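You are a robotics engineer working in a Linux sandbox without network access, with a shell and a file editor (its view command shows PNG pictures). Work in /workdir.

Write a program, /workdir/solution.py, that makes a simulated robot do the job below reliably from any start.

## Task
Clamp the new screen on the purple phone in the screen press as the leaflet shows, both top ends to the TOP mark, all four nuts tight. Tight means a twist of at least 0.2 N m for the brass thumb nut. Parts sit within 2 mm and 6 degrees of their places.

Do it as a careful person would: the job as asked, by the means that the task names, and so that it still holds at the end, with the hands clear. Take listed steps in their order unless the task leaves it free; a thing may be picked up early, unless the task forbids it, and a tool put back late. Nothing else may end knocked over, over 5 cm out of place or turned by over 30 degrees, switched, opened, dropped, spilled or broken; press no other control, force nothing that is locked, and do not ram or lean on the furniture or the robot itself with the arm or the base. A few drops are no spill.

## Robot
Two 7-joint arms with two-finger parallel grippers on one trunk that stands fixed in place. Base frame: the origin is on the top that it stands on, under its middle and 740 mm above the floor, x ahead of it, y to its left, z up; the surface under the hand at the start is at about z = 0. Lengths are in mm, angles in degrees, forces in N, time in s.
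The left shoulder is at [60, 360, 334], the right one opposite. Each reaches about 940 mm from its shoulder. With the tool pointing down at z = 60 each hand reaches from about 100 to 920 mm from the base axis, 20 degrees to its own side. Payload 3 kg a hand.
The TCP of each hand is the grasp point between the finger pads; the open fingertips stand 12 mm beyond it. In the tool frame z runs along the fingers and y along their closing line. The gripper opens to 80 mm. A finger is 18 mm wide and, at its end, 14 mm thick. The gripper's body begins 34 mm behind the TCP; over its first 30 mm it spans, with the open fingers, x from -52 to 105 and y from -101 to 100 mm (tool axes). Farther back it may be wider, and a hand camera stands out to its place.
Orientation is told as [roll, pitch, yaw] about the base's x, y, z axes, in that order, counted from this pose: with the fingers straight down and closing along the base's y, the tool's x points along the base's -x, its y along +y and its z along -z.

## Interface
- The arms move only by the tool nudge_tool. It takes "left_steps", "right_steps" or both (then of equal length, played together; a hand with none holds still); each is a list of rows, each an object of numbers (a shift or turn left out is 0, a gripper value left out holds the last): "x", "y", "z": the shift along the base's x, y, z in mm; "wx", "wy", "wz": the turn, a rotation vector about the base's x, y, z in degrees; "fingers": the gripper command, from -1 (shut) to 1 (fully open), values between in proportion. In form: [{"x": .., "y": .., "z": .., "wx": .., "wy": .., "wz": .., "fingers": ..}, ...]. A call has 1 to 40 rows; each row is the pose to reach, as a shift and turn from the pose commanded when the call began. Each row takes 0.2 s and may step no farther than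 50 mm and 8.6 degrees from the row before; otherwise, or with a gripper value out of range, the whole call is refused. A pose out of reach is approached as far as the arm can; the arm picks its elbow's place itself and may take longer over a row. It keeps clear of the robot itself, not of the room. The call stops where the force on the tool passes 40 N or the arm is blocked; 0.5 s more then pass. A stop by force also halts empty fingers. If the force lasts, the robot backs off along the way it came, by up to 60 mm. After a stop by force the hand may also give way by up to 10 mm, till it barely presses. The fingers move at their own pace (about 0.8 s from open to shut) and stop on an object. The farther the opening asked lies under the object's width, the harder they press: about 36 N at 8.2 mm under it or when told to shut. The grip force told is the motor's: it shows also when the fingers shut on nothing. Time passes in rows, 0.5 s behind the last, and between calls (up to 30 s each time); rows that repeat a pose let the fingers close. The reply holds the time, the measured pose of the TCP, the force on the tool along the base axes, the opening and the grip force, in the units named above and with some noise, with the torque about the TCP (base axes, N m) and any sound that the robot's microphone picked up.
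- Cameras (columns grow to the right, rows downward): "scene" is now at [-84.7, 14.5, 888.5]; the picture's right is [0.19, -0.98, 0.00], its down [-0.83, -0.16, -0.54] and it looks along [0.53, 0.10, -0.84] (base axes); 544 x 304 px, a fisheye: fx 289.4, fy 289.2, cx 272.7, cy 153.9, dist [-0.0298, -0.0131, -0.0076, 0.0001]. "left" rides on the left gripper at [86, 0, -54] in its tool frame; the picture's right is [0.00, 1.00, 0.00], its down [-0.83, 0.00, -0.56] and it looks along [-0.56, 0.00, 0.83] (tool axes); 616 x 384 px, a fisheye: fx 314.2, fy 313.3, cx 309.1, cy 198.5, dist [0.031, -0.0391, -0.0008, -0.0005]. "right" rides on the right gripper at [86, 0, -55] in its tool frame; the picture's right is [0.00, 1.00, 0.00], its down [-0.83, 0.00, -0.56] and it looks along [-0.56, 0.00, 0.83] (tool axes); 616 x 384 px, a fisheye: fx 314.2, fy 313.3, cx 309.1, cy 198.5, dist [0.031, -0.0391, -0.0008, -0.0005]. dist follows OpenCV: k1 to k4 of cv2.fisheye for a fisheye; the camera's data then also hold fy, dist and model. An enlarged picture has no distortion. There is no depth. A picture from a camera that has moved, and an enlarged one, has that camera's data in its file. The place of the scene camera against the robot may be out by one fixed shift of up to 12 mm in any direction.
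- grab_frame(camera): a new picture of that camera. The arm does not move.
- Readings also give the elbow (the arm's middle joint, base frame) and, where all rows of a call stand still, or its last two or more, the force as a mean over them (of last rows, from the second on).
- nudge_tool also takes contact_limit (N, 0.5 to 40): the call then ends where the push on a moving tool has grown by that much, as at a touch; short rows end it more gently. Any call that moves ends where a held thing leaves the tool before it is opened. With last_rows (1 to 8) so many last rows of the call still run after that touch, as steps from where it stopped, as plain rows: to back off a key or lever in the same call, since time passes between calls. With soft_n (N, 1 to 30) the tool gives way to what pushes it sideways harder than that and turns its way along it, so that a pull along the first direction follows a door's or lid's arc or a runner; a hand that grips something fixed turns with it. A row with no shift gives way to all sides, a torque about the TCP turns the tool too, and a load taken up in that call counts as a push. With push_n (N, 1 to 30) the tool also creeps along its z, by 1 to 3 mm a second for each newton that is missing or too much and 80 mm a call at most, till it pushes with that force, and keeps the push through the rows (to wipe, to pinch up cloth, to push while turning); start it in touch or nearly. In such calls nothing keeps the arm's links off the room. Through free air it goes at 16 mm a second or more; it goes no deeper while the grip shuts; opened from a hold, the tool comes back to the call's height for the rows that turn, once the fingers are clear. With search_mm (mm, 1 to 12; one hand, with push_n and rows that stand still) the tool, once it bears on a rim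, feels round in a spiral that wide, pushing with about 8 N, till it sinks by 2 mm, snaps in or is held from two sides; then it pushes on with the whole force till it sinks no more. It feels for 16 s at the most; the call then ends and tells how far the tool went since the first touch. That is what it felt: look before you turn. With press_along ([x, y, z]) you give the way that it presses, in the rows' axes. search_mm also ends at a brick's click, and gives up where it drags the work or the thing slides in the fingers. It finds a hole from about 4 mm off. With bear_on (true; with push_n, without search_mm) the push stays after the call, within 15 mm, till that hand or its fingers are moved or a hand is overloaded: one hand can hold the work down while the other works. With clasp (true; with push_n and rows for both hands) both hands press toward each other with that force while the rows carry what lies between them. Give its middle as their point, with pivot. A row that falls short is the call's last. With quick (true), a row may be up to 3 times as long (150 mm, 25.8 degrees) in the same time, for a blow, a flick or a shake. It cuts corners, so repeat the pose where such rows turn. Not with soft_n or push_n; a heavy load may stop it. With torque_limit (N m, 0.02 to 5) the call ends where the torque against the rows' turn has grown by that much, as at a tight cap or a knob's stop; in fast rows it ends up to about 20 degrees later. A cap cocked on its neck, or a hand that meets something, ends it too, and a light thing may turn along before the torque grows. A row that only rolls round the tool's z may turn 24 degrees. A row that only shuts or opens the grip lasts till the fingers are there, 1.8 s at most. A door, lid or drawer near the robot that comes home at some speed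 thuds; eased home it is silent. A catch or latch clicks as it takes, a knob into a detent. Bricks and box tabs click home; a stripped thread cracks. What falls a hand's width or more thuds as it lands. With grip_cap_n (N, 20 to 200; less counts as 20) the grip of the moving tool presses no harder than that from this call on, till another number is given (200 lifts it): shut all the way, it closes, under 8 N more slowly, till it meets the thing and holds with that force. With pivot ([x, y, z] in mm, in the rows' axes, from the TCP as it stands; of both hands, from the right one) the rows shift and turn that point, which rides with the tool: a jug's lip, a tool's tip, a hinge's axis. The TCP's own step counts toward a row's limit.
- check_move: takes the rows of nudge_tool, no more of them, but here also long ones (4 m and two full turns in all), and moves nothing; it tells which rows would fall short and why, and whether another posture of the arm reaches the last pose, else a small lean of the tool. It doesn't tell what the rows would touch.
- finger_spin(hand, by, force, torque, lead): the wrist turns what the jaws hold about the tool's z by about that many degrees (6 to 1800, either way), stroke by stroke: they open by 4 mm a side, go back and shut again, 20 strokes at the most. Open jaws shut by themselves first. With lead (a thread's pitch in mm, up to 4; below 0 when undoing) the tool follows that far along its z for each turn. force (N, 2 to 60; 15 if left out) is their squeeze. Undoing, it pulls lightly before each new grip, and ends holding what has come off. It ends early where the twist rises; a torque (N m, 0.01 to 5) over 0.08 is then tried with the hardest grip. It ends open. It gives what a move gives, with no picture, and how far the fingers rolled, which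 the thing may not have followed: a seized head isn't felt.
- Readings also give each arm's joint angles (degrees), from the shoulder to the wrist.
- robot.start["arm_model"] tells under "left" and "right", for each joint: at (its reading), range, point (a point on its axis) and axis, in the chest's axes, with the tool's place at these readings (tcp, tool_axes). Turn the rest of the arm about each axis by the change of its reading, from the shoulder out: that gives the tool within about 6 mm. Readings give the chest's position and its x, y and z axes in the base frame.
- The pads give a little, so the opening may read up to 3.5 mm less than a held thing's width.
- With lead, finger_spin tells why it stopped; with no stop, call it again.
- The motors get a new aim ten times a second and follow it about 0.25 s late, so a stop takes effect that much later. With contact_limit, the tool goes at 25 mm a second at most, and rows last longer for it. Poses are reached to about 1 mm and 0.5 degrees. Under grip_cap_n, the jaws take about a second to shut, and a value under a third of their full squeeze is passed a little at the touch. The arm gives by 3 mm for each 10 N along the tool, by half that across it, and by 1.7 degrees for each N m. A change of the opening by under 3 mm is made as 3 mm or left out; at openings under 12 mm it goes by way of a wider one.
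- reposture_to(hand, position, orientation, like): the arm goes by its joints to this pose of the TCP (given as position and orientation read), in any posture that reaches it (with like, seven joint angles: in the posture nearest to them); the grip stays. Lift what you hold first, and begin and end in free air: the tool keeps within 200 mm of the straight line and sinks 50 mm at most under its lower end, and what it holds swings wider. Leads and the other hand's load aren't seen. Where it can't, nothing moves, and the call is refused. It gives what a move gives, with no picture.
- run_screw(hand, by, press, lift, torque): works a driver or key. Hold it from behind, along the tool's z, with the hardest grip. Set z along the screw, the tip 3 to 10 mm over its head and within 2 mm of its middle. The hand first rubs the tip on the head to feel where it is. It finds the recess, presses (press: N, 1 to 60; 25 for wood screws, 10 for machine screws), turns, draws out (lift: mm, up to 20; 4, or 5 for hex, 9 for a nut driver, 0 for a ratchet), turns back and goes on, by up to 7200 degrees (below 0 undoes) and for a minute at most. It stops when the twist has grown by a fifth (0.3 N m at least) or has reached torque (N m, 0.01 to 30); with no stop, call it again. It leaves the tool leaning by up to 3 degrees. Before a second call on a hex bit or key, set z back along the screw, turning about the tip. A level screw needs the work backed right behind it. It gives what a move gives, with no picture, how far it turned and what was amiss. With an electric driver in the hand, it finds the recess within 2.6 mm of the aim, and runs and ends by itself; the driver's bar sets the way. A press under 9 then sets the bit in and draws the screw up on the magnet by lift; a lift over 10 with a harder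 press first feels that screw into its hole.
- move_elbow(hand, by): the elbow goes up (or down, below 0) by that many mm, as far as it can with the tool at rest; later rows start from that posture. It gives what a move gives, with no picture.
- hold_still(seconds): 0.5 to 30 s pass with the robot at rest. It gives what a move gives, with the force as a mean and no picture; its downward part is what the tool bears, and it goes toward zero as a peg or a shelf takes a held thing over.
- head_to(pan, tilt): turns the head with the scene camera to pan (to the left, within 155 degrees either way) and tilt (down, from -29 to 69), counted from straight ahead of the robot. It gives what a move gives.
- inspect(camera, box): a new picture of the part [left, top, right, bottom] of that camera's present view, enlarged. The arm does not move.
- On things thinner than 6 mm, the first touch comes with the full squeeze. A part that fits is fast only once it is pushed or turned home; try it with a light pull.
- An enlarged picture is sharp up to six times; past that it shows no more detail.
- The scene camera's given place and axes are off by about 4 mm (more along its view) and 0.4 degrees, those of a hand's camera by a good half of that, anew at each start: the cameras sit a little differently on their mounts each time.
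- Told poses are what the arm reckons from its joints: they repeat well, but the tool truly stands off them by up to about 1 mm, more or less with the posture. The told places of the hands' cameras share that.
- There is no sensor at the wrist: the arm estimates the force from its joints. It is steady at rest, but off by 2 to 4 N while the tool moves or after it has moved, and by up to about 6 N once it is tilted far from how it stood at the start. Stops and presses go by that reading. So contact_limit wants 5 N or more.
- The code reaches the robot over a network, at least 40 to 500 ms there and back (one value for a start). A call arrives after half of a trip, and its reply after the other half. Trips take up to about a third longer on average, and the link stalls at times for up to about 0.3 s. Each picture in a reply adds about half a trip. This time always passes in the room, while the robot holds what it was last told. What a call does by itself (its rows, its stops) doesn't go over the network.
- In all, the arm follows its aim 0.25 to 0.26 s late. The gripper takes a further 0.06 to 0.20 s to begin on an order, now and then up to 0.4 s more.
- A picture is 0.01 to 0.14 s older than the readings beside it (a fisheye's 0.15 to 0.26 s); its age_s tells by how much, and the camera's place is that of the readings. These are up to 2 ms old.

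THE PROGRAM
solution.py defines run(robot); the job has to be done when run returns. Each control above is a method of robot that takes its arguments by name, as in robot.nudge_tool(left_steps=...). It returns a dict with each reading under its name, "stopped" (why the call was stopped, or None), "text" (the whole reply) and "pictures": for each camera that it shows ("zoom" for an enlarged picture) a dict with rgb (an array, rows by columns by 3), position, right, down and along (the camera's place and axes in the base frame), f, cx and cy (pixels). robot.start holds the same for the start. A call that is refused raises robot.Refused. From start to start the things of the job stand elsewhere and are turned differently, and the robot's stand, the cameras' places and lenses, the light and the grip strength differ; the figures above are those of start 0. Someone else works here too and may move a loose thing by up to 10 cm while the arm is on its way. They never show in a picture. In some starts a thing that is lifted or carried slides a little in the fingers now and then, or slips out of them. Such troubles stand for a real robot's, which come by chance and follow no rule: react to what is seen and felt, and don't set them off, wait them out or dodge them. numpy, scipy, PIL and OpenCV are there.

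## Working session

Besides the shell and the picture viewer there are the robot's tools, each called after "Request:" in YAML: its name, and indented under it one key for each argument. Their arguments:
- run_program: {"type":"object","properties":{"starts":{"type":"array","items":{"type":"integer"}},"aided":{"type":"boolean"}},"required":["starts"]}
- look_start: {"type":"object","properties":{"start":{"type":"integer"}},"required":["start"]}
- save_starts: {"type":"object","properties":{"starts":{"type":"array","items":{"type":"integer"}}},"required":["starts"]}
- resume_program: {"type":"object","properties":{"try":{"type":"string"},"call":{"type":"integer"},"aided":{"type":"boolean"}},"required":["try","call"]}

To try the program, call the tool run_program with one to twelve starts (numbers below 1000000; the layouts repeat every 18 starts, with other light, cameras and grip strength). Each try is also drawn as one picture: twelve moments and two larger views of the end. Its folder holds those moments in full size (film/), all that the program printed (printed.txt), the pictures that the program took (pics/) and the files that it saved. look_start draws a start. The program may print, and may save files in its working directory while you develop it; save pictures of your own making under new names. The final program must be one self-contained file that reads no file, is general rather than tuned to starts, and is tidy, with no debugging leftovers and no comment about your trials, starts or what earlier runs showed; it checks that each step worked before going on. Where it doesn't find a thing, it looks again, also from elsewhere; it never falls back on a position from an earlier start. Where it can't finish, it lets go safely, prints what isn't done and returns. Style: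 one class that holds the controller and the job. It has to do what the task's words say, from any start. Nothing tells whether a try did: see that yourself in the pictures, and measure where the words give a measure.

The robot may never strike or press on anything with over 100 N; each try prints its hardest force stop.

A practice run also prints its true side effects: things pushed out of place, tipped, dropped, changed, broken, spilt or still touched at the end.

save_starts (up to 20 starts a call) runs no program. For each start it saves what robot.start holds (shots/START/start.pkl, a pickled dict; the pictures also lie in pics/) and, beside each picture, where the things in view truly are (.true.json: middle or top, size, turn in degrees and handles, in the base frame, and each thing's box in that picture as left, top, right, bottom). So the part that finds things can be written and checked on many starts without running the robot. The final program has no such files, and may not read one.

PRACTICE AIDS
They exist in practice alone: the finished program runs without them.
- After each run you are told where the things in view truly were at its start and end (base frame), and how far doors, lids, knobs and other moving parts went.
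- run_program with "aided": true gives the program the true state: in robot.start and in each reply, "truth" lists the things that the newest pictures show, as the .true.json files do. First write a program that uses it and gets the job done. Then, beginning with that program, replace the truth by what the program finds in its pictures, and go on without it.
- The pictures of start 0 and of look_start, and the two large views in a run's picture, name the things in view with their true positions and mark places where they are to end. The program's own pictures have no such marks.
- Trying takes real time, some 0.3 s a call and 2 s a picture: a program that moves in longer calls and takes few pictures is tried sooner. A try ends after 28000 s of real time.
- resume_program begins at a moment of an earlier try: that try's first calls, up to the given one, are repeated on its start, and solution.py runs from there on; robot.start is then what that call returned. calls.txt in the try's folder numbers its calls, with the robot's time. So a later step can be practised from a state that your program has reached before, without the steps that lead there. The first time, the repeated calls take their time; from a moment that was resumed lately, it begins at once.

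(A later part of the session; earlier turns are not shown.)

```bash
cd /workdir && cat vis.py | sed -n 261,490p
```

```text
        return min(1, 4 * label) * share('grey', itertools.product((-61, -58, 58, 61), np.linspace(-20, 20, 6), [0]))
    return share(COLOUR[kind], half * (ring * (0.7, 0.5, 0) + UP * 0.5 * np.sign(pose[2, 2])))


def stands_out(camera, kind, pose):
    """The share of its outline at which a sleeve is lighter, or a washer darker, than what lies round it."""
    pixels = project(camera, apply(pose, EDGES[kind][0][:, 0]))
    hull = cv2.convexHull(pixels.astype(np.float32))[:, 0]
    along = np.r_[0, np.cumsum(np.linalg.norm(np.roll(hull, -1, 0) - hull, axis=1))]
    outline = np.stack([np.interp(np.linspace(0, along[-1], 32, False), along, np.r_[c, c[0]]) for c in hull.T], 1)
    outward = (np.roll(outline, -1, 0) - np.roll(outline, 1, 0))[:, ::-1] * (0.7, -0.7)
    within, without = sample(camera, np.array([0.7 * outline + 0.3 * outline.mean(0), outline + outward]))
    if kind == 'washer':
        return np.mean(within.sum(1) < 0.65 * without.sum(1))
    return np.mean((within[:, 2] > 1.1 * without[:, 2]) | (within[:, 0] > 1.15 * without[:, 0]))


def locate(camera, kind, poses, radius, spread, occluders=(), tries=4):
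    """The best fit of a thing near one of the given poses, and its score from 0 to 1."""
    pixel = np.linalg.norm(place_of(camera.pose) - place_of(poses[0])) / camera.focus[0]
    step = max(0.6 if kind in ROUND else 1.0, 0.8 * pixel) * (2 if kind == 'leaflet' else 1)
    best = poses[0], 0
    for _, pose in slide_templates(camera, kind, poses, radius, step, occluders)[:tries]:
        pose, score = fit([camera], kind, top_end_first(camera, kind, pose), 2.5 * step, spread, occluders)
        if kind in COLOUR:
            score *= min(1, 0.3 + colour_share(camera, kind, pose, occluders))
        if kind in COLOUR and kind not in BORE:  # it cannot stand in something else
            score *= np.interp(clearance([pose], part_balls(kind, np.eye(4)), occluders), (-8, -2.5), (0.6, 1))
        if kind in ('sleeve', 'washer') and abs(pose[2, 2]) < 0.8:  # on its side it has few marks to be known by
            doubt = (score / 0.85) ** 2 if kind == 'sleeve' else abs(unit(place_of(camera.pose - pose)) @ pose[:3, 2]) / 0.22
            score *= min(1, 1.3 * stands_out(camera, kind, pose)) * min(1, doubt)
        if score > best[1]:
            best = pose, score
        if score > 0.92:
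            break
    return best


def resting_poses(kind, eye, place, floors, yaws=()):
    """The ways in which a part may rest on the floors, on the line of sight through place."""
    if kind in ROUND:
        leans = {'sleeve': [(90, 10, 180)], 'washer': [(15, 60, 360), (40, 30, 360), (65, 20, 360), (90, 15, 180)],
                 'nut': [(20, 45, 360), (40, 30, 360), (90, 20, 360), (180, 360, 360)]}[kind]
        turns = [np.eye(4)] + [turn(z=yaw) @ turn(y=lean) for lean, step, end in leans for yaw in range(0, end, step)]
    else:
        other_way = {'bar': [turn(x=90)], 'pad': []}.get(kind, [turn(z=180)])
        turns = [turn(z=yaw) @ way for way in (np.eye(4), *other_way) for yaw in yaws]
    return [shift(*drop_to(eye, place, floor - height_span(kind, pose)[0])) @ pose
            for floor in floors for pose in turns if floor != RIB_TOP or pose[2, 2] > 0.9]


def leaning_poses(kind, eye, place, floors, yaws):
    """The ways in which a long part may lean on something, on the line of sight through place."""
    leans = [(0, y) for y in (-26, -16, -8, 8, 16, 26)] + [(x, 0) for x in (-48, -34, -18, 18, 34, 48)]
    turns = [turn(z=yaw + way) @ turn(x, y) for yaw in yaws for x, y in leans for way in ((0, 180) if kind in MARKINGS else (0,))]
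    return [shift(*drop_to(eye, place, floor + 4 - height_span(kind, pose)[0])) @ pose for floor in floors for pose in turns]


def refit(camera, kind, pose, score, occluders):
    """A doubtful fit of a long part, tried anew from other heights and tilts for as long as that helps."""
    while 0.4 < score < 0.88:
        place, tilts = place_of(pose), [np.zeros(3)] + [by * axis for by in (-12, -5, 5, 12) for axis in pose[:3, :2].T]
        poses = [moved(pose, drop_to(place_of(camera.pose), place, place[2] + z) - place, tilt) for z in range(-8, 13, 4) for tilt in tilts]
        other, better = locate(camera, kind, poses, 6, NEAR, occluders, 6)
        if better < score + 0.02:
            break
        pose, score = other, better
    return pose, score


def find_part(camera, kind, place, radius, yaws, floors, occluders):
    """The best fit of a resting part near a place, and its score."""
    eye = place_of(camera.pose)
    near = eye[2] < 500
    best = locate(camera, kind, resting_poses(kind, eye, place, floors, yaws), radius, NEAR if near else FAR, occluders)
    if near and kind not in ROUND and best[1] < 0.88:
        wider = np.arange(min(yaws) - 5, max(yaws) + 6, 5)
        leaning = locate(camera, kind, leaning_poses(kind, eye, place, {floors[0], floors[-1]}, wider), radius + 5, NEAR, occluders, 8)
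        best = max((refit(camera, kind, *start, occluders) for start in (best, leaning)), key=lambda result: result[1])
    pose, score = best
    shown = len(visible_edges(kind, pose, eye, occluders)[0]) / len(visible_edges(kind, pose, eye)[0])
    return pose, score * min(1, 0.25 + shown)


def patch_mask(kind, image, valid):
    """The cells of a top view that have the look of a kind of thing."""
    light, mask = image.mean(2), colour_mask(COLOUR.get(kind, 'grey'), image)
    usual = np.median(light[valid])
    if kind == 'sleeve':
        mask &= light > 1.25 * np.maximum(cv2.medianBlur(light.astype(np.uint8), 51), 0.8 * usual)
    elif kind in ('washer', 'screen', 'press'):
        mask = (light < 0.62 * usual) & (image.max(2) - image.min(2) < 0.25 * usual)
        mask = cv2.morphologyEx(mask.astype(np.uint8), cv2.MORPH_OPEN, np.ones((3, 3) if kind == 'washer' else (11, 11)))
    return cv2.morphologyEx((mask & valid).astype(np.uint8), cv2.MORPH_CLOSE, np.ones((3, 3)))


def paint(mask, corner, eye, solid, value):
    """Sets the cells of a top view (1 mm each, the first at corner) that a solid covers."""
    pose, half, _ = solid
    outline = apply(pose, (half + 2) * list(itertools.product((-1, 1), repeat=3)))
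    if outline[:, 2].max() < eye[2] - 10:
        cells = np.round(drop_to(eye, outline, corner[2]) - corner)[:, 1::-1].astype(np.int32)
        cv2.fillConvexPoly(mask, cv2.convexHull(cells), value)


def detect(camera, kind, centre, half, floors=None, occluders=(), carriers=()):
    """Every thing of a kind in a patch of the table, as (pose, score).

    floors tells what it may rest on at a place. It is not sought in front of occluders, apart from the carriers.
    """
    eye, found = place_of(camera.pose), []
    area = 6200 if kind == 'press' else SIZE[kind][0] * SIZE[kind][1]
    image, points, valid = top_view(camera, np.array([centre[0], centre[1], 14]), half, 1)
    if not valid.any():
        return found
    free = valid.astype(np.uint8)
    for solid, value in sorted([(s, 0) for s in occluders] + [(s, 1) for s in carriers], key=lambda item: top_of(item[0])):
        paint(free, points[0, 0], eye, solid, value)
    mask = patch_mask(kind, image, valid) & free
    for _ in range(15):
        _, labels, stats, _ = cv2.connectedComponentsWithStats(mask)
        sizes = stats[1:, cv2.CC_STAT_AREA] * (stats[1:, cv2.CC_STAT_AREA] < 4 * area)
        if sizes.max(initial=0) < 0.15 * area:
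            break
        patch = labels == sizes.argmax() + 1
        middle, sides, yaw = cv2.minAreaRect(points[patch][:, :2].astype(np.float32))
        place = np.array([*middle, 14])
        yaws = yaw + 90 * (sides[1] > sides[0]) + YAWS
        if kind == 'press':
            pose, score = locate(camera, kind, [shift(*place) @ turn(z=yaw) for yaw in yaws], 10, (20, 20, 20, .5, .5, 5))
        else:
            radius = 10 + abs(max(sides) - SIZE[kind][0]) / 2
            pose, score = find_part(camera, kind, place, radius, yaws, floors(place), occluders)
        if score > SEEN and in_picture(camera, project(camera, place_of(pose)), 15):
            found.append((pose, score))
            for solid in press_solids(pose) if kind == 'press' else [part_solid(kind, pose)]:
                paint(mask, points[0, 0], eye, solid, 0)
        if mask[patch].mean() > 0.9:
            mask[patch] = 0
    return found


def on_floor(camera, kind, pose, floors, slack):
    """A pose laid flat on the nearest floor, if it lies that close to it."""
    tilt = angle(pose[:3, 2], UP)
    lying = kind == 'sleeve' and tilt > 45
    flat = shift(*pose[:3, 3]) @ turn(z=heading(pose[:3, 2])) @ turn(y=90) if lying else levelled(pose)
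    rise = min(np.array(floors) - height_span(kind, flat)[0], key=abs)
    if abs(rise) > slack or abs(tilt - 90 * lying) > slack + 0.5:
        return pose
    return moved(flat, drop_to(place_of(camera.pose), place_of(pose), pose[2, 3] + rise) - place_of(pose))


def at_rest(camera, kind, pose, floors, solids):
    """A pose from a hand's camera, put down on the solids or the floors where it lies close to that."""
    if kind not in ROUND and pose[2, 2] > 0.85:
        propped = pose
        for _ in range(2):
            propped = settled(kind, moved(propped, drop_to(place_of(camera.pose), place_of(pose), propped[2, 3]) - place_of(propped)), solids)
        if angle(propped[:3, 2], UP) > 1 and angle(propped[:3, 2], pose[:3, 2]) < 4 and abs(propped - pose)[2, 3] < 6:
            return propped
    return on_floor(camera, kind, pose, floors, 2.5)


def in_order(camera, kind, pose, sharp):
    """A fitted pose with its upper side up where both are alike, and its top end first."""
    if pose[2, 2] < 0 and (kind != 'nut' or not sharp):
        pose = pose @ turn(x=180)
    if kind in ROUND:
        tilt = angle(pose[:3, 2], UP)
        pose = shift(*pose[:3, 3]) @ turn(z=heading(pose[:3, 2])) @ turn(y=tilt * (tilt > 4))
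    return top_end_first(camera, kind, pose)


def patch_colours(camera, pose, xs, ys, z):
    """The colours of a level rectangle in the frame of pose, as far as it is in the picture."""
    pixels = project(camera, apply(pose, list(itertools.product(np.arange(*xs, 0.5), np.arange(*ys, 0.5), [z]))))
    return sample(camera, pixels[None])[0][in_picture(camera, pixels)]


def top_end_first(camera, kind, pose):
    """The pose with its x toward the phone's green board or the screen's green label."""
    def green_share(way):
        colours = patch_colours(camera, way, (25, 58), (-22, 22), 1)
        return colour_mask('green', colours).sum() / max(len(colours), 1)

    return max((pose, pose @ turn(z=180)), key=green_share) if kind in MARKINGS else pose


def lettering(camera, press):
    """How much dark print the press's plate has where the TOP mark belongs."""
    light = patch_colours(camera, press, (74, 92), (-6, 6), PLATE_TOP).mean(1)
    return 1 - np.percentile(light, 5) / np.median(light) if len(light) else 0


def hand_eye(cameras, presses, occluders):
    """The error of a hand camera's mount, and the press's pose, from its fits in pictures from several sides."""
    start = levelled(presses[0])
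    start[:3, 3] = *np.mean([press[:2, 3] for press in presses], 0), BED_TOP
    # The unknowns: the mount's error, the press's shift and turn, and the arm's own small error at each picture.
    spread = np.r_[3, 3, 3, .25, .25, .25, 20, 20, 5, np.tile([.15, .15, .15, .03, .03, .03], len(cameras))]

    def unpack(x):
        error = shift(*x[:3]) @ turn(*x[3:6])
        views = [posed(camera, moved(camera.pose @ error, e[:3], e[3:])) for camera, e in zip(cameras, x[9:].reshape(-1, 6))]
        return error, moved(start, (*x[6:8], 0), UP * x[8]), views

    def residuals(x):
        _, press, views = unpack(x)
        misses = np.concatenate([((project(view, apply(press, points)) - pixels) * normals).sum(1) * strength
                                 for view, (points, pixels, normals, strength) in zip(views, matches)]) / tolerance
        return np.r_[np.sign(misses) * np.sqrt(np.log1p(misses ** 2)), x / spread]

    x, views = np.zeros(len(spread)), cameras
    for tolerance in (10, 2, 0.7, 0.5):
        matches = []
        for view, press in zip(views, presses):
            points, tangents = visible_edges('press', press, place_of(view.pose), occluders)
            matches.append((points, *match_edges(view, press, points, tangents, max(2.5, min(2 * tolerance, 4)))))
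        x = least_squares(residuals, x, max_nfev=25).x
        error, press, views = unpack(x)
        presses = [press] * len(views)
    return error, press
```

```bash
cd /workdir && sed -n 1,360p job.py
```

```text
from vis import *
# ------------------------------------------------------------------------------------ hands and arms

HANDS = {'left': 1, 'right': -1}
DOWN = turn(y=180)
TIP = 12.3  # the fingertips stand this far beyond the TCP


def tool_pose(place, yaw=0., pitch=0., roll=0.):
    return shift(*place) @ turn(z=yaw) @ turn(y=pitch) @ turn(x=roll) @ DOWN


def raised(pose, by):
    return moved(pose, UP * by)


def raised_solid(solid, by):
    return raised(solid[0], by), *solid[1:]


def backed(pose, by):
    return pose @ shift(z=-by)


def grip_width(kind, grasp):
    return SIZE[kind][2 if abs(grasp[2, 1]) > 0.7 else 1]


def yaw_and_lean(pose):
    lean = unit(np.cross(-UP, pose[:3, 2])) * angle(-UP, pose[:3, 2])
    return heading(-(turn(*-lean) @ pose)[:3, 0]), lean


@functools.cache
def hand_balls(opening):
    """The hand as small balls (x, y, z, radius) in the tool frame."""
    balls = [grid(np.linspace(-9, 9, 5), side * (opening / 2 + np.linspace(0, np.interp(z, (-22, -6), (26, 14)), 4)), [z], 2 * (z < -6))
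             for side in (-1, 1) for z in (TIP, 7, 2, -3, -9, -15, -22, -29)]
    balls += [grid(np.linspace(-20, 20, 5), np.linspace(-96, 96, 21), [-39], 5),
              grid((-22, 22), np.linspace(-92, 92, 11), (-60, -90), 10),
              grid((-47, -36), (-11, 0, 11), (-45, -60, -75), 5)]
    balls += [grid([x], (-14, 0, 14), [z], 6) for x, z in ((92, -53), (98, -60), (104, -68), (92, -75), (80, -60), (60, -75))]
    balls += [grid([x * np.cos(a)], [x * np.sin(a)], [z], 25) for a in np.arange(12) * np.pi / 6
              for x, z in ((65, -125), (30, -170), (45, -215), (30, -260))]
    return np.concatenate(balls)


def finger_solids(pose, opening):
    return [box((-9, 9), side * (opening / 2 + np.array([0.5, out])), zs, 0, pose)
            for side in (-1, 1) for out, zs in ((14, (-6, TIP)), (24, (-34, -6)))]


def crowding(gap):
    """What a narrow gap adds to the cost of a plan."""
    return np.interp(gap, (0, 1.4, 3, 8), (4, 1, 0.3, 0)) if gap > 0.4 else np.inf


def overhang(kind, grasp, pose):
    """How far the fingertips reach below a part that they hold in a pose."""
    return height_span(kind, pose)[0] - min(apply(pose @ grasp, (x, 0, TIP))[2] for x in (-9, 9))


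# ------------------------------------------------------------------------------------------- the job

# The steps of the leaflet: each part, and the seat of its middle in the press's frame.
STEPS = ([('phone', shift(z=4)), ('screen', shift(z=9)), ('pad', shift(z=15))]
         + [('sleeve', shift(x, y, PLATE_TOP + 11)) for x, y in STUDS]
         + [('bar', shift(x, 0, PLATE_TOP + 27) @ turn(z=90)) for x in (38, -38)]
         + [('washer', shift(x, y, PLATE_TOP + 33.5)) for x, y in STUDS]
         + [('nut', shift(x, y, PLATE_TOP + 42.5)) for x, y in STUDS])
# How high over a part's underside the fingertips may end, the best first.
TIP_HEIGHT = {'phone': (1.5,), 'screen': (-0.8, 0.5), 'pad': (2, 5, 7.5), 'sleeve': (11, 15), 'bar': (2, 5, 7.5),
              'washer': (-1, 0.8), 'nut': (3, 7, 10.5)}
# The pitches of the tool, and its places along the part, with which a part can be put in its seat.
DIRECT_GRASPS = {'phone': ((0, 12, -12), (0, 12, -12, 21, -21)), 'screen': ((0,), (0, 12, -12, 21, -21)),
                 'pad': ((0, 15, -15, 30), (0, 20, -20)), 'sleeve': ((0, 15, -15, 30), (0,)), 'nut': ((0,), (0,)),
                 'bar': ((0, 15, -15, 30, -30), (0, 20, -20, 38, -38)), 'washer': ((0, 12, -12, 18, -18, 25, -25), (0,))}
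PARKED = {'left': tool_pose((370, 365, 630)), 'right': tool_pose((370, -360, 660))}
THIN = ('screen', 'washer')  # where these lie on a bare top, the fingertips feel down to it
NUT_GRIP = 8.5  # the height of the TCP over the middle of a nut that it turns
JAW_GAP = 3.5  # between each open finger and the part
TABLE_TOP = box((-300, 900), (-900, 900), (-200, 0))
TABLE = (290, 0), (350, 560)  # the middle and the half sizes of the area that is searched
SPOTS = [np.array([x, y, 10]) for y in (-420, -250, -80, 80, 250, 420) for x in (200, 410)]  # where the hands search
TRAVEL_FLOOR = 34  # no loose part stands higher
TRIES = 12


class ScreenClamping:
    """Steers the two arms and does the job. A step that fails raises RuntimeError and is tried again."""

    def __init__(self, robot):
        self.robot, self.reading = robot, dict(robot.start)
        self.lens = {name: make_camera(picture) for name, picture in robot.start['pictures'].items()}
        self.aim = {hand: self.tool(hand) for hand in HANDS}  # the commanded poses, from which rows are counted
        self.mount = {hand: inverse(self.tool(hand)) @ self.lens[hand].pose for hand in HANDS}
        self.shoulder = {hand: np.add(robot.start['chest position'], robot.start['arm_model'][hand]['point'][1])
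                         for hand in HANDS}
        self.mount_error = {hand: np.eye(4) for hand in HANDS}
        self.scene_error = np.eye(4)
        self.press = self.mat = self.leaflet = None  # the mat's frame is that of the press as first seen
        self.press_seen_by = {}
        self.parts, self.ribs = [], []
        self.laid_out = {}  # where a kind of part has lain on its ribs
        self.dragged = []  # the ways in which the part that is wanted has been drawn so far
        self.snags = []  # where the fingertips have met something that is not known otherwise
        self.barred = {hand: [] for hand in HANDS}  # poses that the arm has turned out not to reach
        self.hand = None  # the hand at work; the other one is parked
        self.held = self.grasp = None  # the part in it, and the tool's pose in that part's frame
        self.press_lost = False
        self.misses = 0  # how often in a row a close look has not found its part
        self.unsure = False  # whether a part may have come to lie in its seat unseen

    # -------------------------------------------------------------------------------------- controls

    def call(self, control, **arguments):
        reply = getattr(self.robot, control)(**arguments)
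        self.reading.update(reply)
        return reply

    def tool(self, hand=None):
        hand = hand or self.hand
        roll, pitch, yaw = self.reading[hand + '_orientation']
        return tool_pose(self.reading[hand + '_position'], yaw, pitch, roll)

    def opening(self):
        return self.reading[self.hand + '_grip_width']

    def rows(self, poses, **extra):
        start, rotation, rows = self.aim[self.hand], np.zeros(3), []
        for pose in poses:
            short = rotation_between(start, pose)
            rotation = min((short, short - 360 * unit(short)), key=lambda way: np.linalg.norm(way - rotation))
            step = map(float, (*place_of(pose) - place_of(start), *rotation))
            rows.append(dict(zip(('x', 'y', 'z', 'wx', 'wy', 'wz'), step), **extra))
        return {self.hand + '_steps': rows}

    def follow(self, poses, opening=None, **options):
        """Moves the tool through the poses; returns why it was stopped, if it was."""
        fingers = {} if opening is None else {'fingers': min(opening / 40 - 1, 1.)}
        stopped = self.call('nudge_tool', **self.rows(poses, **fingers), **options)['stopped']
        way = [self.aim[self.hand], *poses]
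        self.aim[self.hand] = self.tool() if stopped else poses[-1]
        if stopped and "row's line" in stopped:
            line_of_rows = [moved(a, share * (b - a)[:3, 3]) for a, b in zip(way, poses) for share in np.linspace(0, 1, 20)]
            self.aim[self.hand] = min(line_of_rows, key=lambda pose: np.linalg.norm((pose - self.tool())[:3, 3]))
        return stopped

    def set_fingers(self, opening, **options):
        self.follow([self.aim[self.hand]], opening, **options)

    def zoom(self, name, place, radius):
        """An enlarged picture round a place."""
        lens = self.lens[name] if name == 'scene' else posed(self.lens[name], self.tool(name) @ self.mount[name])
        size = np.array(lens.image.shape[1::-1])
        half = min(radius * lens.focus[0] / np.linalg.norm(place - place_of(lens.pose)), size[1] / 2)
        middle = np.clip(project(lens, place), half, size - half)
        camera = make_camera(self.call('inspect', camera=name, box=[int(v) for v in (*middle - half, *middle + half)])['pictures']['zoom'])
        return posed(camera, self.scene_error @ camera.pose if name == 'scene' else camera.pose @ self.mount_error[name])

    # ---------------------------------------------------------------------------- the room, as known

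    def floor_at(self, place):
        return MAT_TOP if distance(mat_solid(self.mat), np.r_[place[:2], 1.5]) < 0 else 0

    def underside(self, part):
        return max(height_span(part.kind, part.pose)[0], self.floor_at(place_of(part.pose)))

    def things(self, without=None):
        """The solids that stand on the table, apart from the robot."""
        solids = [] if self.leaflet is None else [leaflet_solid(self.leaflet)]
        if self.press is not None:
            solids += press_solids(self.press)
        return solids + [part_solid(part.kind, part.pose) for part in self.parts if part is not without and part is not self.held]

    def obstacles(self, without=None):
        solids = self.things(without) + self.ribs + self.snags + ROBOT_FEET + ROBOT_UPRIGHTS + [TABLE_TOP]
        return solids if self.mat is None else solids + [mat_solid(self.mat), *peg_solids(self.mat)]

    def seated_solids(self, but_colour=None):
        return [part_solid(part.kind, part.pose) for part in self.parts if part.seated and COLOUR[part.kind] != but_colour]

    def supports(self, kind):
        """The solids that a part may have come to lie on."""
        others = [part_solid(part.kind, part.pose) for part in self.parts if part.seated or part.kind != kind and part.pose[2, 2] > 0.99]
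        return press_solids(self.press) + others + self.ribs + [mat_solid(self.mat), *peg_solids(self.mat)]

    def at_press(self, part, within):
        return distance(press_solids(self.press)[0], place_of(part.pose) * (1, 1, 0)) < within

    def floors(self, kind, near, place):
        """The heights on which a part at a place may rest; from afar its ribs cannot be told from the mat."""
        heights = {RIB_TOP} if kind in RIBS else set()
        if near or not heights:
            heights.add(self.floor_at(place))
        for solid in press_solids(self.press)[:1] + self.seated_solids():
            if distance(solid, np.r_[place[:2], solid[0][2, 3]]) < 20:
                heights.add(round(top_of(solid), 1))
        return sorted(heights)

    # --------------------------------------------------------------------------------------- motion

    def arm_bearing(self, hand, pose):
        """The direction in which the arm points, and the yaw of the tool counted on from the middle of the wrist's range."""
        bearing = heading(apply(pose, (0, 0, -207)) - self.shoulder[hand])
        middle = bearing - 45 * HANDS[hand]
        return bearing, middle, wrap(yaw_and_lean(pose)[0] - middle)

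    def arm_shape(self, hand, pose):
        """With the elbow up: how far the wrist is from the shoulder, and how far the upper arm leans forward."""
        outward = np.cross(np.cross(pose[:3, 2], turn(z=self.arm_bearing(hand, pose)[0])[:3, 0]), pose[:3, 2])
        wrist = apply(pose, (0, 0, -207)) - 88 * unit(outward) - self.shoulder[hand]
        span = np.clip(np.linalg.norm(wrist), 70, 719)
        return span, angle(wrist, UP) - np.degrees(np.arccos(np.clip((span ** 2 - 47600) / (653 * span), -1, 1))) - 14.6

    def strain(self, hand, pose, turning=False):
        """How near its limits the arm is in a pose: 0 at ease, 1 and over beyond them."""
        (bearing, _, twist), (span, lean) = self.arm_bearing(hand, pose), self.arm_shape(hand, pose)
        beside = np.linalg.norm((apply(pose, (0, 0, -250)) - self.shoulder[hand] * (1, -1, 1))[:2])  # from the other shoulder
        fold = 30 if turning else 60 if hand == 'left' else 110  # a tightly folded arm does not turn a nut on the spot
        strains = [(abs(twist) - 100) / 55, (span - 640) / 76, (300 - span) / fold, (235 - beside) / 60]
        if hand == 'left':  # its elbow swings out toward the wall where the upper arm leans back
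            strains.append(316 * np.sin(np.radians(lean)) * np.sin(np.radians(bearing)) / 45)
        return max(0, *strains)

    def between(self, start, goal, step=40, twist=8):
        """The poses on the straight way, turning as the wrist's range allows."""
        ends = [np.r_[place_of(pose), sum(self.arm_bearing(self.hand, pose)[1:]), yaw_and_lean(pose)[1]] for pose in (start, goal)]
        way = ends[1] - ends[0]
        count = int(max(np.linalg.norm(way[:3]) / step, np.hypot(way[3], np.linalg.norm(way[4:]) * 1.1) / twist)) + 1
        return [shift(*p[:3]) @ turn(*p[4:]) @ turn(z=p[3]) @ DOWN for p in np.linspace(*ends, count + 1)[1:]]

    def in_reach(self, poses):
        """Asks the robot whether the arm can follow the poses."""
        picked = [poses[i] for i in np.unique(np.linspace(0, len(poses) - 1, 40).round().astype(int))]
        return self.hand + ' hand would fall short' not in self.robot.check_move(**self.rows(picked))

    def routes(self, goal):
        """Ways to the goal that keep clear of everything known, the simplest first."""
        start, solids = self.aim[self.hand], self.obstacles() + [raised_solid(TABLE_TOP, TRAVEL_FLOOR)]
        balls = np.concatenate([hand_balls(round(self.opening())),
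                                part_balls(self.held.kind, inverse(self.grasp)) if self.held else hand_balls(80)])
        hub = np.array([390, -40 * HANDS[self.hand], 160])
        stops = [start, raised(start, max(130 - start[2, 3], 1)), moved(start, hub - place_of(start)),
                 moved(goal, hub - place_of(goal)), raised(goal, max(130 - goal[2, 3], 1)), goal]
        margin = min(8, *[clearance([pose], balls, solids) - 1 for pose in (start, goal)])
        limit = max(1, self.strain(self.hand, start) + 0.05)

        @functools.cache
        def leg(i, j):
            poses = self.between(stops[i], stops[j], 15, 6)
            return max(self.strain(self.hand, pose) for pose in poses) < limit and clearance(poses, balls, solids) >= margin

        for count in range(5):
            for vias in itertools.combinations(range(1, 5), count):
                legs = list(zip((0, *vias), (*vias, 5)))
                if all(leg(*ends) for ends in legs):
                    yield [pose for i, j in legs for pose in self.between(stops[i], stops[j])]

    def raise_elbow(self):
        """With the tool at rest, brings the elbow into the upright plane through the shoulder and the wrist."""
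        pose, side, bend = self.aim[self.hand], HANDS[self.hand], self.reading[self.hand + '_joint angles'][3]
        (bearing, _, twist), (_, lean) = self.arm_bearing(self.hand, pose), self.arm_shape(self.hand, pose)
        posture = np.array([-side * bearing, lean, 0, bend, 0, 180 - bend - lean, side * twist - 45])
        orientation = Rotation.from_matrix((pose @ DOWN)[:3, :3]).as_euler('xyz', degrees=True)
        with contextlib.suppress(self.robot.Refused):
            if self.call('reposture_to', hand=self.hand, position=place_of(pose).tolist(),
                         orientation=orientation.tolist(), like=posture.tolist())['stopped']:
                raise RuntimeError('the %s elbow does not come up' % self.hand)

    def swivel(self):
        return abs(self.reading[self.hand + '_joint angles'][2])

    def mind_elbow(self):
        """Keeps the elbow from swinging far out or in; returns how many rows may be played before the next look at it."""
        pose, swivel = self.aim[self.hand], self.swivel()
        strict = pose[2, 3] > 250 or self.hand == 'left' and self.reading['left_elbow'][1] > 395
        if swivel > (10 if strict else 30) and pose[2, 3] > 80 + 0.7 * swivel and clearance([pose], hand_balls(80), self.obstacles()) > 14:
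            self.raise_elbow()
        return int(np.clip((425 - self.reading['left_elbow'][1]) / 18, 4, 20)) if self.hand == 'left' else 20

    def play(self, poses, opening=None):
        left = list(poses)
        while left:
            count = self.mind_elbow() if len(poses) > 4 else 20
            stopped = self.follow(left[:count] + left[-1:] * 2 * (count >= len(left)), opening)
            del left[:count]
            if stopped:
                raise RuntimeError('a move was ' + stopped)
        lag = place_of(self.tool()) - place_of(poses[-1])
        if np.linalg.norm(lag) > 6:
            raise RuntimeError('the arm fell short')
        if len(poses) > 3:  # after a longer free move the tool stands close to its aim, so the record of that is set right
            self.aim[self.hand] = moved(poses[-1], 0.4 * lag, 0.4 * rotation_between(poses[-1], self.tool()))

    def try_travel(self, goal, opening=None, then=()):
        """Goes to the goal and on through further poses, if there is a way; returns whether there was."""
        if self.swivel() > 45 and not self.held and self.aim[self.hand][2, 3] > 90:
            self.glide(raised(self.aim[self.hand], max(85 + 0.7 * self.swivel() - self.aim[self.hand][2, 3], 1)))
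            self.mind_elbow()
        for poses in itertools.islice(self.routes(goal), 4):
            if self.in_reach([*poses, *then]):
                self.play([*poses, *then], opening)
                return True
        return False

    def travel(self, goal, opening=None, then=()):
        if not self.try_travel(goal, opening, then):
            raise RuntimeError('there is no free way for the %s hand' % self.hand)

    def glide(self, goal, step=20):
        self.play(self.between(self.aim[self.hand], goal, step))

    def feel_down(self, goal, step=2., force=8):
        """Goes slowly to the goal, unless something is touched; returns the height that is left."""
        poses = self.between(self.aim[self.hand], goal, step)
        for first in range(0, len(poses), 40):
            if self.follow(poses[first:first + 40], contact_limit=force):
                break
        return self.tool()[2, 3] - goal[2, 3]

    def gate(self):
        """The pose through which the hand leaves and enters its parking place."""
        return tool_pose((460, self.shoulder[self.hand][1], 270))

    def park(self):
        if self.hand:
            self.travel(self.gate())
            self.glide(PARKED[self.hand], 45)
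            self.mind_elbow()
            self.hand = None

    def use(self, hand):
        if hand != self.hand:
            self.park()
            self.hand = hand
            self.glide(self.gate(), 45)

    # --------------------------------------------------------------------------------------- seeing

    def overview(self, pan):
        """Pictures of the whole table from the head."""
        self.park()
        self.call('head_to', pan=pan, tilt=66)
        self.lens['scene'] = make_camera(self.call('grab_frame', camera='scene')['pictures']['scene'])
        return [self.zoom('scene', np.array([290, y, 0]), 275) for y in (0, 260, -260)]

    def get_bearings(self):
        """Finds the press, the leaflet and the parts."""
        for self.hand in sorted(HANDS, key=lambda hand: -abs(self.tool(hand)[1, 3])):
            self.park()
        for pan in (0, 15, -15):
            cameras = self.overview(pan)
            found = [hit for camera in cameras for hit in detect(camera, 'press', *TABLE)]
            leaflet, score = locate(self.lens['scene'], 'leaflet', [shift(500) @ turn(z=yaw) for yaw in range(-12, 13, 3)],
                                    220, (20, 20, 1, .5, .5, 5))
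            if found and score > SEEN:
                break
        else:
            raise RuntimeError('the press or the leaflet is not to be seen')
```

```bash
cd /workdir && sed -n 361,720p job.py
```

```text
        seen = levelled(max(found, key=lambda hit: hit[1])[0])
        self.leaflet, self.press = leaflet, seen
        self.calibrate('right')
        self.press = self.mat = self.press_seen_by['right']
        self.scene_error = self.press @ inverse(seen @ turn(z=180 * (self.press[:3, 0] @ seen[:3, 0] < 0)))
        cameras = [posed(camera, self.scene_error @ camera.pose) for camera in cameras]
        leaflet = moved(self.scene_error @ leaflet, -UP * self.scene_error[2, 3])
        self.leaflet = fit(cameras, 'leaflet', leaflet, 8, (20, 20, .5, .3, .3, 5))[0]
        for camera in cameras:
            self.take_stock(camera, *TABLE)
        return True

    def calibrate(self, hand):
        """Looks at the press from three sides, to measure it and how the hand's camera really sits."""
        self.use(hand)
        cameras, presses = [], []
        above = tool_pose(place_of(self.press) + (0, 0, 125))
        middle = self.arm_bearing(hand, above)[1]
        for twists in ((-85, -60, -40), (0, 15, -15), (85, 60, 40)):
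            if not any(self.try_travel(moved(above, rotation=UP * (middle + twist)), 80) for twist in twists):
                continue
            camera = self.zoom(hand, place_of(self.press), 115)
            guesses = [shift(*self.press[:2, 3], BED_TOP + z) @ turn(z=heading(self.press[:3, 0]) + yaw)
                       for z in (-5, 0, 5) for yaw in (-2, 0, 2)]
            press, score = locate(camera, 'press', guesses, 25, (10, 10, 10, 2, 2, 3), self.seated_solids())
            if score > SEEN:
                cameras.append(camera)
                presses.append(press)
        if len(cameras) < 2:
            raise RuntimeError('the %s hand does not see the press' % hand)
        error, press = hand_eye(cameras, presses, self.seated_solids())
        if not self.press_seen_by:
            press = press @ max((np.eye(4), turn(z=180)), key=lambda way: sum(map(lettering, cameras, presses @ way)))
        self.mount_error[hand], self.press_seen_by[hand] = error, press

    def use_calibrated(self, hand):
        if hand not in self.press_seen_by:
            self.calibrate(hand)
        self.use(hand)

    def occluders(self, near):
        fingers = finger_solids(self.tool(), self.opening()) if near else []
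        return [leaflet_solid(self.leaflet), *ROBOT_FEET, *press_solids(self.press), *self.seated_solids(), *fingers]

    def take_stock(self, camera, centre, half):
        """Brings the list of loose parts up to date from a picture; returns those that it shows."""
        near = place_of(camera.pose)[2] < 500
        occluders = self.occluders(near)
        for kind in ('phone', 'screen', 'pad', 'bar', 'nut', 'sleeve', 'washer'):
            if not self.wanted(kind):
                continue
            floors = functools.partial(self.floors, kind, near)
            bed = [box((-59, 59), (-26, 26), (-1, 0), 0, self.press)] * (kind in ('screen', 'washer'))
            carriers = press_solids(self.press)[:1] + self.seated_solids(COLOUR[kind]) * int(near)
            hits = detect(camera, kind, centre, half, floors, occluders + bed, carriers)
            for part in self.loose(kind) if near else ():
                place = place_of(part.pose)
                if in_view(camera, place, occluders):
                    part.score *= 0.7
                    if all(np.linalg.norm(place - place_of(pose)) > 4 or score < SURE for pose, score in hits):
                        hits.append(locate(camera, kind, [part.pose], 10, NEAR, occluders))
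                        hits.append(find_part(camera, kind, place, 10, heading(part.pose[:3, 0]) + YAWS, floors(place), occluders))
            for pose, score in sorted(hits, key=lambda hit: hit[1]):
                if score > (SURE if near else SEEN):
                    self.note(kind, pose, score, camera)
            occluders += [part_solid(kind, part.pose) for part in self.loose(kind) if kind not in ROUND or part.camera is camera]
        return [part for part in self.parts if part.camera is camera]

    def note(self, kind, pose, score, camera):
        """Enters a sighting in the list of parts, which keeps the surest of each kind."""
        near = place_of(camera.pose)[2] < 500
        pose, floors = in_order(camera, kind, pose, near), self.floors(kind, near, place_of(pose))
        pose = at_rest(camera, kind, pose, floors, self.supports(kind)) if near else on_floor(camera, kind, pose, floors, 25)
        twins = [part for part in self.parts if part.kind == kind and np.linalg.norm((part.pose - pose)[:2, 3]) < 13]
        if any(twin.seated or twin.score > score and not near for twin in twins):
            return
        for twin in twins:
            self.forget(twin)
        self.parts.append(SimpleNamespace(kind=kind, pose=pose, score=score + 0.1 * near, seated=False, camera=camera))
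        for part in sorted(self.loose(kind), key=lambda part: -part.score)[self.wanted(kind):]:
            self.forget(part)
        if near and kind in RIBS and abs(height_span(kind, pose)[0] - RIB_TOP) < 0.1:
            (places, x, y), foot = RIBS[kind], moved(self.mat, (*(pose - self.mat)[:2, 3], -BED_TOP))
            self.laid_out[kind] = pose
            ribs = [box((along - x, along + x), (-y, y), (0, RIB_TOP), 0, foot) for along in places]
            self.ribs = [old for old in self.ribs if all(np.linalg.norm((old[0] - new[0])[:2, 3]) > 15 for new in ribs)] + ribs

    def wanted(self, kind):
        return sum(step[0] == kind for step in STEPS) - sum(part.kind == kind and part.seated for part in self.parts)

    def loose(self, kind):
        return [part for part in self.parts if part.kind == kind and not part.seated and part is not self.held]

    def forget(self, part):
        self.parts = [other for other in self.parts if other is not part]

    def viewpoints(self, hand, place, height, like=None):
        """Poses from which a hand's camera looks at a place, the easiest and clearest first."""
        found, spots = [], place + circle(8, 2, 6)[:, 0]
        around = [solid for solid in self.things() if 1 < distance(solid, place) < 90]
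        for yaw, (pitch, roll) in itertools.product(range(0, 360, 15), ((0, 0), (20, 0), (-20, 0), (0, 20), (0, -20), (40, 0))):
            pose = tool_pose(place, yaw, pitch, roll) @ shift(z=-height)
            strain = self.strain(hand, pose)
            if strain < 1:
                away = 0 if like is None else np.linalg.norm(rotation_between(like, pose)) / 90
                blocked = hidden(spots, place_of(pose @ self.mount[hand]), around).mean()
                found.append((strain ** 2 + away + np.hypot(pitch, roll) / 30 + 4 * blocked, pose))
        balls, solids = hand_balls(80), self.obstacles()
        return (pose for _, pose in sorted(found, key=lambda item: item[0]) if clearance([pose], balls, solids) > 8)

    def look_at(self, place, height, radius, like=None):
        """A picture of a place by the hand at work."""
        for pose in itertools.islice(self.viewpoints(self.hand, place, height, like), 0, 24, 3):
            if self.try_travel(pose, 80):
                return self.zoom(self.hand, place, radius)
        raise RuntimeError('the %s hand finds no place to look from' % self.hand)

    def examine(self, part, like):
        """Looks closely at a loose part and its neighbours; returns the part as it lies now."""
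        place, (height, radius) = place_of(part.pose), (95, 60) if part.kind in ROUND else (120, 90)
        camera = self.look_at(place, height, radius, moved(like, rotation=UP * 100 * self.misses))
        for other in sorted(self.take_stock(camera, place, 1.3 * radius), key=lambda other: np.linalg.norm(place_of(other.pose) - place)):
            if other.kind == part.kind and np.linalg.norm(place_of(other.pose) - place) < 25:
                self.misses = 0
                return other
        self.misses += 1
        self.forget(part)
        self.look_around(place)
        raise RuntimeError('the %s is not where it was' % part.kind)

    def look_around(self, place):
        self.take_stock(self.look_at(place, 190, 150, self.tool()), place, 190)

    def easier_hand(self, place, turning=False):
        return min(HANDS, key=lambda hand: min(self.strain(hand, tool_pose(place, yaw), turning) for yaw in range(0, 360, 45))
                   + 0.3 * (hand != self.hand))

    def search(self, kind):
        """Looks for a kind of part from the head, and then from the hands, spot by spot."""
        for part in self.parts:
            part.score *= 0.8
        for pan in (0, -25, 25):
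            for camera in self.overview(pan):
                self.take_stock(camera, *TABLE)
            if self.loose(kind):
                return
        self.use_calibrated(self.easier_hand(place_of(self.press) + 100 * UP))
        self.look_for(kind, place_of(self.press), np.arange(0, 180, 6))
        for place in SPOTS:
            if not self.loose(kind):
                self.use_calibrated(self.easier_hand(place + 100 * UP))
                with contextlib.suppress(RuntimeError):
                    self.look_around(place)
        if not self.loose(kind):
            raise RuntimeError('no %s is to be found' % kind)

    # ------------------------------------------------------------------------------------- planning

    def room_for(self, kind, grasp, pose, solids):
        """The least gap that the hand has at a part, coming in open, shutting on it or lifting it."""
        tool, width = pose @ grasp, grip_width(kind, grasp)
        poses = [tool, raised(tool, 15), raised(tool, 40)] + [backed(tool, by) for by in (15, 40) if tool[2, 2] > -0.99]
        pads = grid(np.linspace(-9, 9, 5), (2 - width / 2, width / 2 - 2), [TIP], -0.5)
        return min(clearance(poses, hand_balls(width + 2 * JAW_GAP), solids), clearance([tool], pads, solids))

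    def is_barred(self, hand, pose):
        marks = (0, 0, -250), (0, 100, -50)
        return any(np.abs(apply(pose, marks) - apply(other, marks)).max() < 12 for other in self.barred[hand])

    def plans(self, part, options, direct=False, hands=HANDS):
        """The options (cost, grasp, where the part may be put) that a hand has room and reach for, the cheapest first."""
        solids, queue, order = self.obstacles(part), [], itertools.count()

        def offer(cost, check, *choice):
            if cost < np.inf:
                heapq.heappush(queue, (cost, next(order), check, choice))

        def effort(hand, pose, lift, turning=False):
            strain = max(self.strain(hand, pose, turning), self.strain(hand, raised(pose, lift)))
            return strain ** 2 if strain < 1 else np.inf

        def check_pick(cost, hand, grasp, targets):
            if self.held or not self.is_barred(hand, part.pose @ grasp):
                gap = 15 if self.held else self.room_for(part.kind, grasp, part.pose, solids)
                offer(cost + crowding(gap), choose_targets, hand, grasp, targets)

        def choose_targets(cost, hand, grasp, targets):
            for target in targets:
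                twist = angle(target[:3, :3] @ grasp[:3, 0], part.pose[:3, :3] @ grasp[:3, 0])
                offer(cost + effort(hand, target @ grasp, 70, direct and part.kind == 'nut') + twist / 2000, check_put, hand, grasp, target)

        def check_put(cost, hand, grasp, target):
            gap = self.room_for(part.kind, grasp, raised(target, max(overhang(part.kind, grasp, target) + 0.5, 1.5)), solids)
            offer(cost + crowding(gap), None, hand, grasp, target)

        for hand, (cost, grasp, targets) in itertools.product(hands, options):
            change = 0.4 * (hand != self.hand) + 0.4 * (hand not in self.press_seen_by)
            offer(cost + change + (0 if self.held else effort(hand, part.pose @ grasp, 45)), check_pick, hand, grasp, targets)
        while queue:
            cost, _, check, choice = heapq.heappop(queue)
            if check:
                check(cost, *choice)
                continue
            hand, grasp, target = choice
            if not self.is_barred(hand, target @ grasp) and (self.held or not self.is_barred(hand, part.pose @ grasp)):
                yield SimpleNamespace(cost=cost, part=part, hand=hand, grasp=grasp, target=target, direct=direct)

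    def grasps(self, kind, pitches, offsets, on_edge=False):
        """(cost, grasp) for the ways to take a part from its upper side."""
        height = SIZE[kind][1 if on_edge else 2]
        tips = (height - 7,) if on_edge else TIP_HEIGHT[kind]
        for (rank, tip), yaw, pitch, along in itertools.product(
                enumerate(tips), range(0, 360, 15 if kind in ROUND else 180), pitches, offsets):
            corner = 0 if kind == 'washer' else 9 * np.sin(np.radians(abs(pitch)))  # a washer touches the pads' middle only
            z = tip - height / 2 + TIP * np.cos(np.radians(pitch)) + corner
            yield 0.8 * rank + abs(pitch) / 15 + abs(along) / 30, tool_pose((along, 0, z), yaw, pitch)

    def side_grasps(self, part):
        """(cost, grasp) for the ways to take a round part that does not stand upright, with the jaws level."""
        pose, floor = part.pose, self.underside(part)
        for spin, pitch, tip in itertools.product(range(0, 360, 30 if pose[2, 2] < -0.98 else 180), range(-50, 51, 4), (1.2, 3.5, 6.5)):
            tool = tool_pose(place_of(pose), heading(pose[:3, 1]) - 90 + spin, pitch)
            depth = (floor + tip + 9 * abs(tool[2, 0]) - pose[2, 3]) / -tool[2, 2] + TIP
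            if depth < TIP - 2:
                yield abs(pitch) / 60 + tip - 1.2, inverse(pose) @ backed(tool, max(depth, 3))

    def direct_plans(self, part, seat):
        """Plans by which the part goes straight to its seat."""
        kind, grasps = part.kind, []
        step = 30 if kind in ROUND else 360 if kind in MARKINGS else 180
        targets = [self.press @ seat @ turn(z=yaw) for yaw in range(0, 360, step)]
        if part.pose[2, 2] > 0.7:
            grasps = self.grasps(kind, *DIRECT_GRASPS[kind])
        elif kind == 'nut':
            grasps = [(cost + 5 + 3 * grasp[2, 2], grasp) for cost, grasp in self.side_grasps(part) if grasp[2, 2] < -0.25]
        return self.plans(part, [(cost, grasp, targets) for cost, grasp in grasps], True)

    def free_places(self, part, lean):
        """Poses in which a part may be set down in the open, leaning so (a turn in its own frame)."""
        solids = self.things(part) + self.ribs + peg_solids(self.mat) + ROBOT_FEET
        spots = apply(self.mat, list(itertools.product(range(-300, 301, 15), range(-180, 166, 15), [6 - BED_TOP])))
        room = np.min([distance(solid, spots) for solid in solids], 0)
        merit = np.minimum(room, 55) - 0.08 * np.linalg.norm(spots - (380, 0, 0), axis=1)
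        edge, poses, used = distance(mat_solid(self.mat @ shift(z=5)), spots * (1, 1, 0) + UP * 6.5), [], []
        merit[(room < SIZE[part.kind][1] / 2 + 10) | (edge > 0) & (edge < SIZE[part.kind][1] / 2 + 10)] = -np.inf
        for spot in spots[np.argsort(-merit)[:np.isfinite(merit).sum()]]:
            if len(used) < 6 and all(np.linalg.norm(spot - other) > 70 for other in used):
                floor = self.floor_at(spot)
                for yaw in range(0, 360, 30):
                    pose = shift(*spot[:2], floor - height_span(part.kind, lean)[0]) @ turn(z=yaw) @ lean
                    balls = part_balls(part.kind, pose)
                    inside = distance(mat_solid(self.mat), balls[:, :3] * (1, 1, 0) + UP * 1.5) < 0
                    if (inside == (floor > 0)).all() and clearance([np.eye(4)], balls, solids) > 8:
                        poses.append(pose)
                        used += [spot] * (not used or used[-1] is not spot)
        return poses

    def resting_places(self, part):
        """Poses in which a part may be laid flat and taken up again; a phone or a screen goes back on its ribs."""
        kind, solids, home = part.kind, self.obstacles(part), self.laid_out.get(part.kind)
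        plain = [grasp for cost, grasp in self.grasps(kind, (0,), (0,)) if cost < 1][::2]
        places = [home] if kind in MARKINGS and home is not None else []
        places = [home for home in places if clearance([home], part_balls(kind, np.eye(4)), self.things(part)) > 5]
        return [pose for pose in places + self.free_places(part, np.eye(4))
                if any(self.room_for(kind, grasp, pose, solids) > 0.4 for grasp in plain)]

    def tilting_options(self, part, lean, spots, offsets=(0,)):
        """(cost, grasp, targets) for the ways to take a round part by its side and set it down at the spots."""
        for (cost, grasp), offset in itertools.product(self.side_grasps(part), offsets):
            grasp = shift(z=offset) @ grasp
            targets = [spot @ turn(z=(heading(grasp[:3, 1]) + 1) % 180 - 91) for spot in spots]
            if targets and self.room_for(part.kind, grasp, targets[0], [raised_solid(TABLE_TOP, -1.5)]) > 0:
                yield cost + lean / 10 + abs(offset) / 8, grasp, targets

    def round_options(self, part):
        """Ways to set down a round part that does not stand upright: nearer to upright, or else as it lies in a handier place."""
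        kind, pose, solids = part.kind, part.pose, self.obstacles(part)
        tilt, floor = angle(pose[:3, 2], UP), self.underside(part)
        rests = [(90, 1)] if tilt > 130 else [(0, 1), (180, -1)] if kind == 'sleeve' else [(0, 1)]
        leans = (0, 5, 10, 15) if tilt > 130 else (0, 20, 35, 50) if kind == 'washer' else (0, 7, 14, 20)
        options = [option for (rest, way), lean in itertools.product(rests, leans)
                   for option in self.tilting_options(part, lean, self.free_places(part, turn(y=rest + way * lean)))]
        righting = [grasp for _, grasp, _ in sorted(options, key=lambda option: option[0])[:8]]

        def handy(spot):
            return any(min(self.strain(hand, spot @ grasp) for hand in HANDS) < 0.7 and self.room_for(kind, grasp, spot, solids) > 3
                       for grasp in righting)

        spots = [spot for spot in self.free_places(part, turn(y=tilt)) if np.linalg.norm((spot - pose)[:2, 3]) > 30]
        spots = list(filter(handy, spots)) or spots
        options += [(cost + 5, *rest) for cost, *rest in self.tilting_options(part, 0, spots, (0, 4, -4) if kind == 'sleeve' else (0,))]
        if kind == 'sleeve':  # by its ends
            for way, pitch, aside in itertools.product((90, 270), (0, 15, -15, 30), (0, 4, -4)):
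                tool = tool_pose((*pose[:2, 3], floor + 1.5 + TIP + 9 * abs(np.sin(np.radians(pitch)))), heading(pose[:3, 2]) + way, pitch)
                options.append((5 + abs(pitch) / 30 + abs(aside) / 8, inverse(pose) @ tool @ shift(x=aside), spots))
        return options

    def staging_plans(self, part):
        """Plans by which a part that lies badly is set down in the open, so that it comes to rest as it should."""
        kind, pose, options = part.kind, part.pose, []
        offsets = (0,) if kind in ROUND else (0, 22, -22, 44, -44) + (58, -58) * (kind == 'bar')
        if kind in ROUND and pose[2, 2] < 0.9:
            options = self.round_options(part)
        elif kind in ('bar', 'pad') and pose[2, 2] < 0.7:
            side = turn(x=90 * np.sign(pose[2, 1]))
            for roll in (34, 31):
                targets = [target for way in (1, -1) for target in self.free_places(part, side @ turn(x=way * roll))]
                options += [(cost + 34 - roll, inverse(side) @ grasp, targets)
                            for cost, grasp in self.grasps(kind, (0, 15, -15, 30), offsets, True)]
        if pose[2, 2] > 0.7:
            targets = self.resting_places(part)
            options += [(cost, grasp, targets) for cost, grasp in self.grasps(kind, (0, 15, -15, 30, -30, 42, -42), offsets)]
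        return self.plans(part, [(cost + 5, grasp, targets) for cost, grasp, targets in options])

    def plans_for(self, part, seat):
        yield from self.direct_plans(part, seat)
        yield from self.staging_plans(part)

    def feasible(self, plan):
        """Asks the robot whether the arm at work reaches the poses of a plan, and bars one that it does not."""
        for pose in [plan.part.pose @ plan.grasp] * (not self.held) + [plan.target @ plan.grasp]:
            above = raised(pose, 70)
            ways = itertools.islice(self.routes(above), 2)
            if not any(self.in_reach(way + self.between(above, pose, 25)) for way in ways):
                self.barred[plan.hand].append(pose)
                return False
        return True

    # ------------------------------------------------------------------------------------- handling

    def sight_again(self, part):
        """Checks from just above a part that it still lies there, and measures it from both pictures."""
        kind, free = part.kind, 0.02 if part.kind in ROUND else 1.5
        camera = self.zoom(self.hand, place_of(part.pose), 0.6 * SIZE[kind][0] + 20)
        hiding = finger_solids(self.tool(), self.opening()) + self.things(part)
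        pose, _ = fit([part.camera, camera], kind, part.pose, 3.5, (3, 3, 3, free, free, free), hiding)
        if fit([camera], kind, pose, 1.5, (1, 1, .3, .1, .1, .3), hiding)[1] < 0.45:
            raise RuntimeError('the %s has moved' % kind)
        part.pose = at_rest(part.camera, kind, pose, self.floors(kind, True, place_of(pose)), self.supports(kind))
        return part.pose

    def pick(self, plan):
        part, pose = plan.part, plan.part.pose @ plan.grasp
        top = max(height_span(part.kind, part.pose)[1] + 6, TRAVEL_FLOOR) + TIP + 3 - pose[2, 3]
        self.travel(backed(pose, top / -pose[2, 2] + 8), grip_width(part.kind, plan.grasp) + 2 * JAW_GAP, [backed(pose, top)])
        pose = self.sight_again(part) @ plan.grasp
        overlap = height_span(part.kind, part.pose)[1] - apply(pose, (0, 0, TIP))[2]
        deeper = 1.5 * (part.kind in THIN and clearance([backed(pose, -1.5)], hand_balls(round(self.opening())), self.supports(part.kind)) < -0.3)
        if self.feel_down(backed(pose, -deeper), 2) - deeper > max(2, overlap - 8.5):
            self.snags += [box((-7, 7), side * (self.opening() / 2 + np.array([3, 12])), (TIP, TIP + 2), 0, self.tool()) for side in (-1, 1)]
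            raise RuntimeError('a finger met something beside the ' + part.kind)
        self.snags, self.dragged = [], []
        self.set_fingers(0, grip_cap_n=22 if part.kind in ('screen', 'pad') else 200)
        self.held, self.grasp = part, inverse(part.pose) @ self.tool()
        self.check_grip()
        over_studs = BED_TOP + STUD_TOP + 8 - height_span(part.kind, part.pose)[0]
        self.glide(raised(pose, max(top + 10, over_studs * self.at_press(part, SIZE[part.kind][0] / 3))), 10)

    def drag_out(self, part):
        """Draws a part that the fingers cannot get round toward the open, with the shut fingertips pressed on it."""
```

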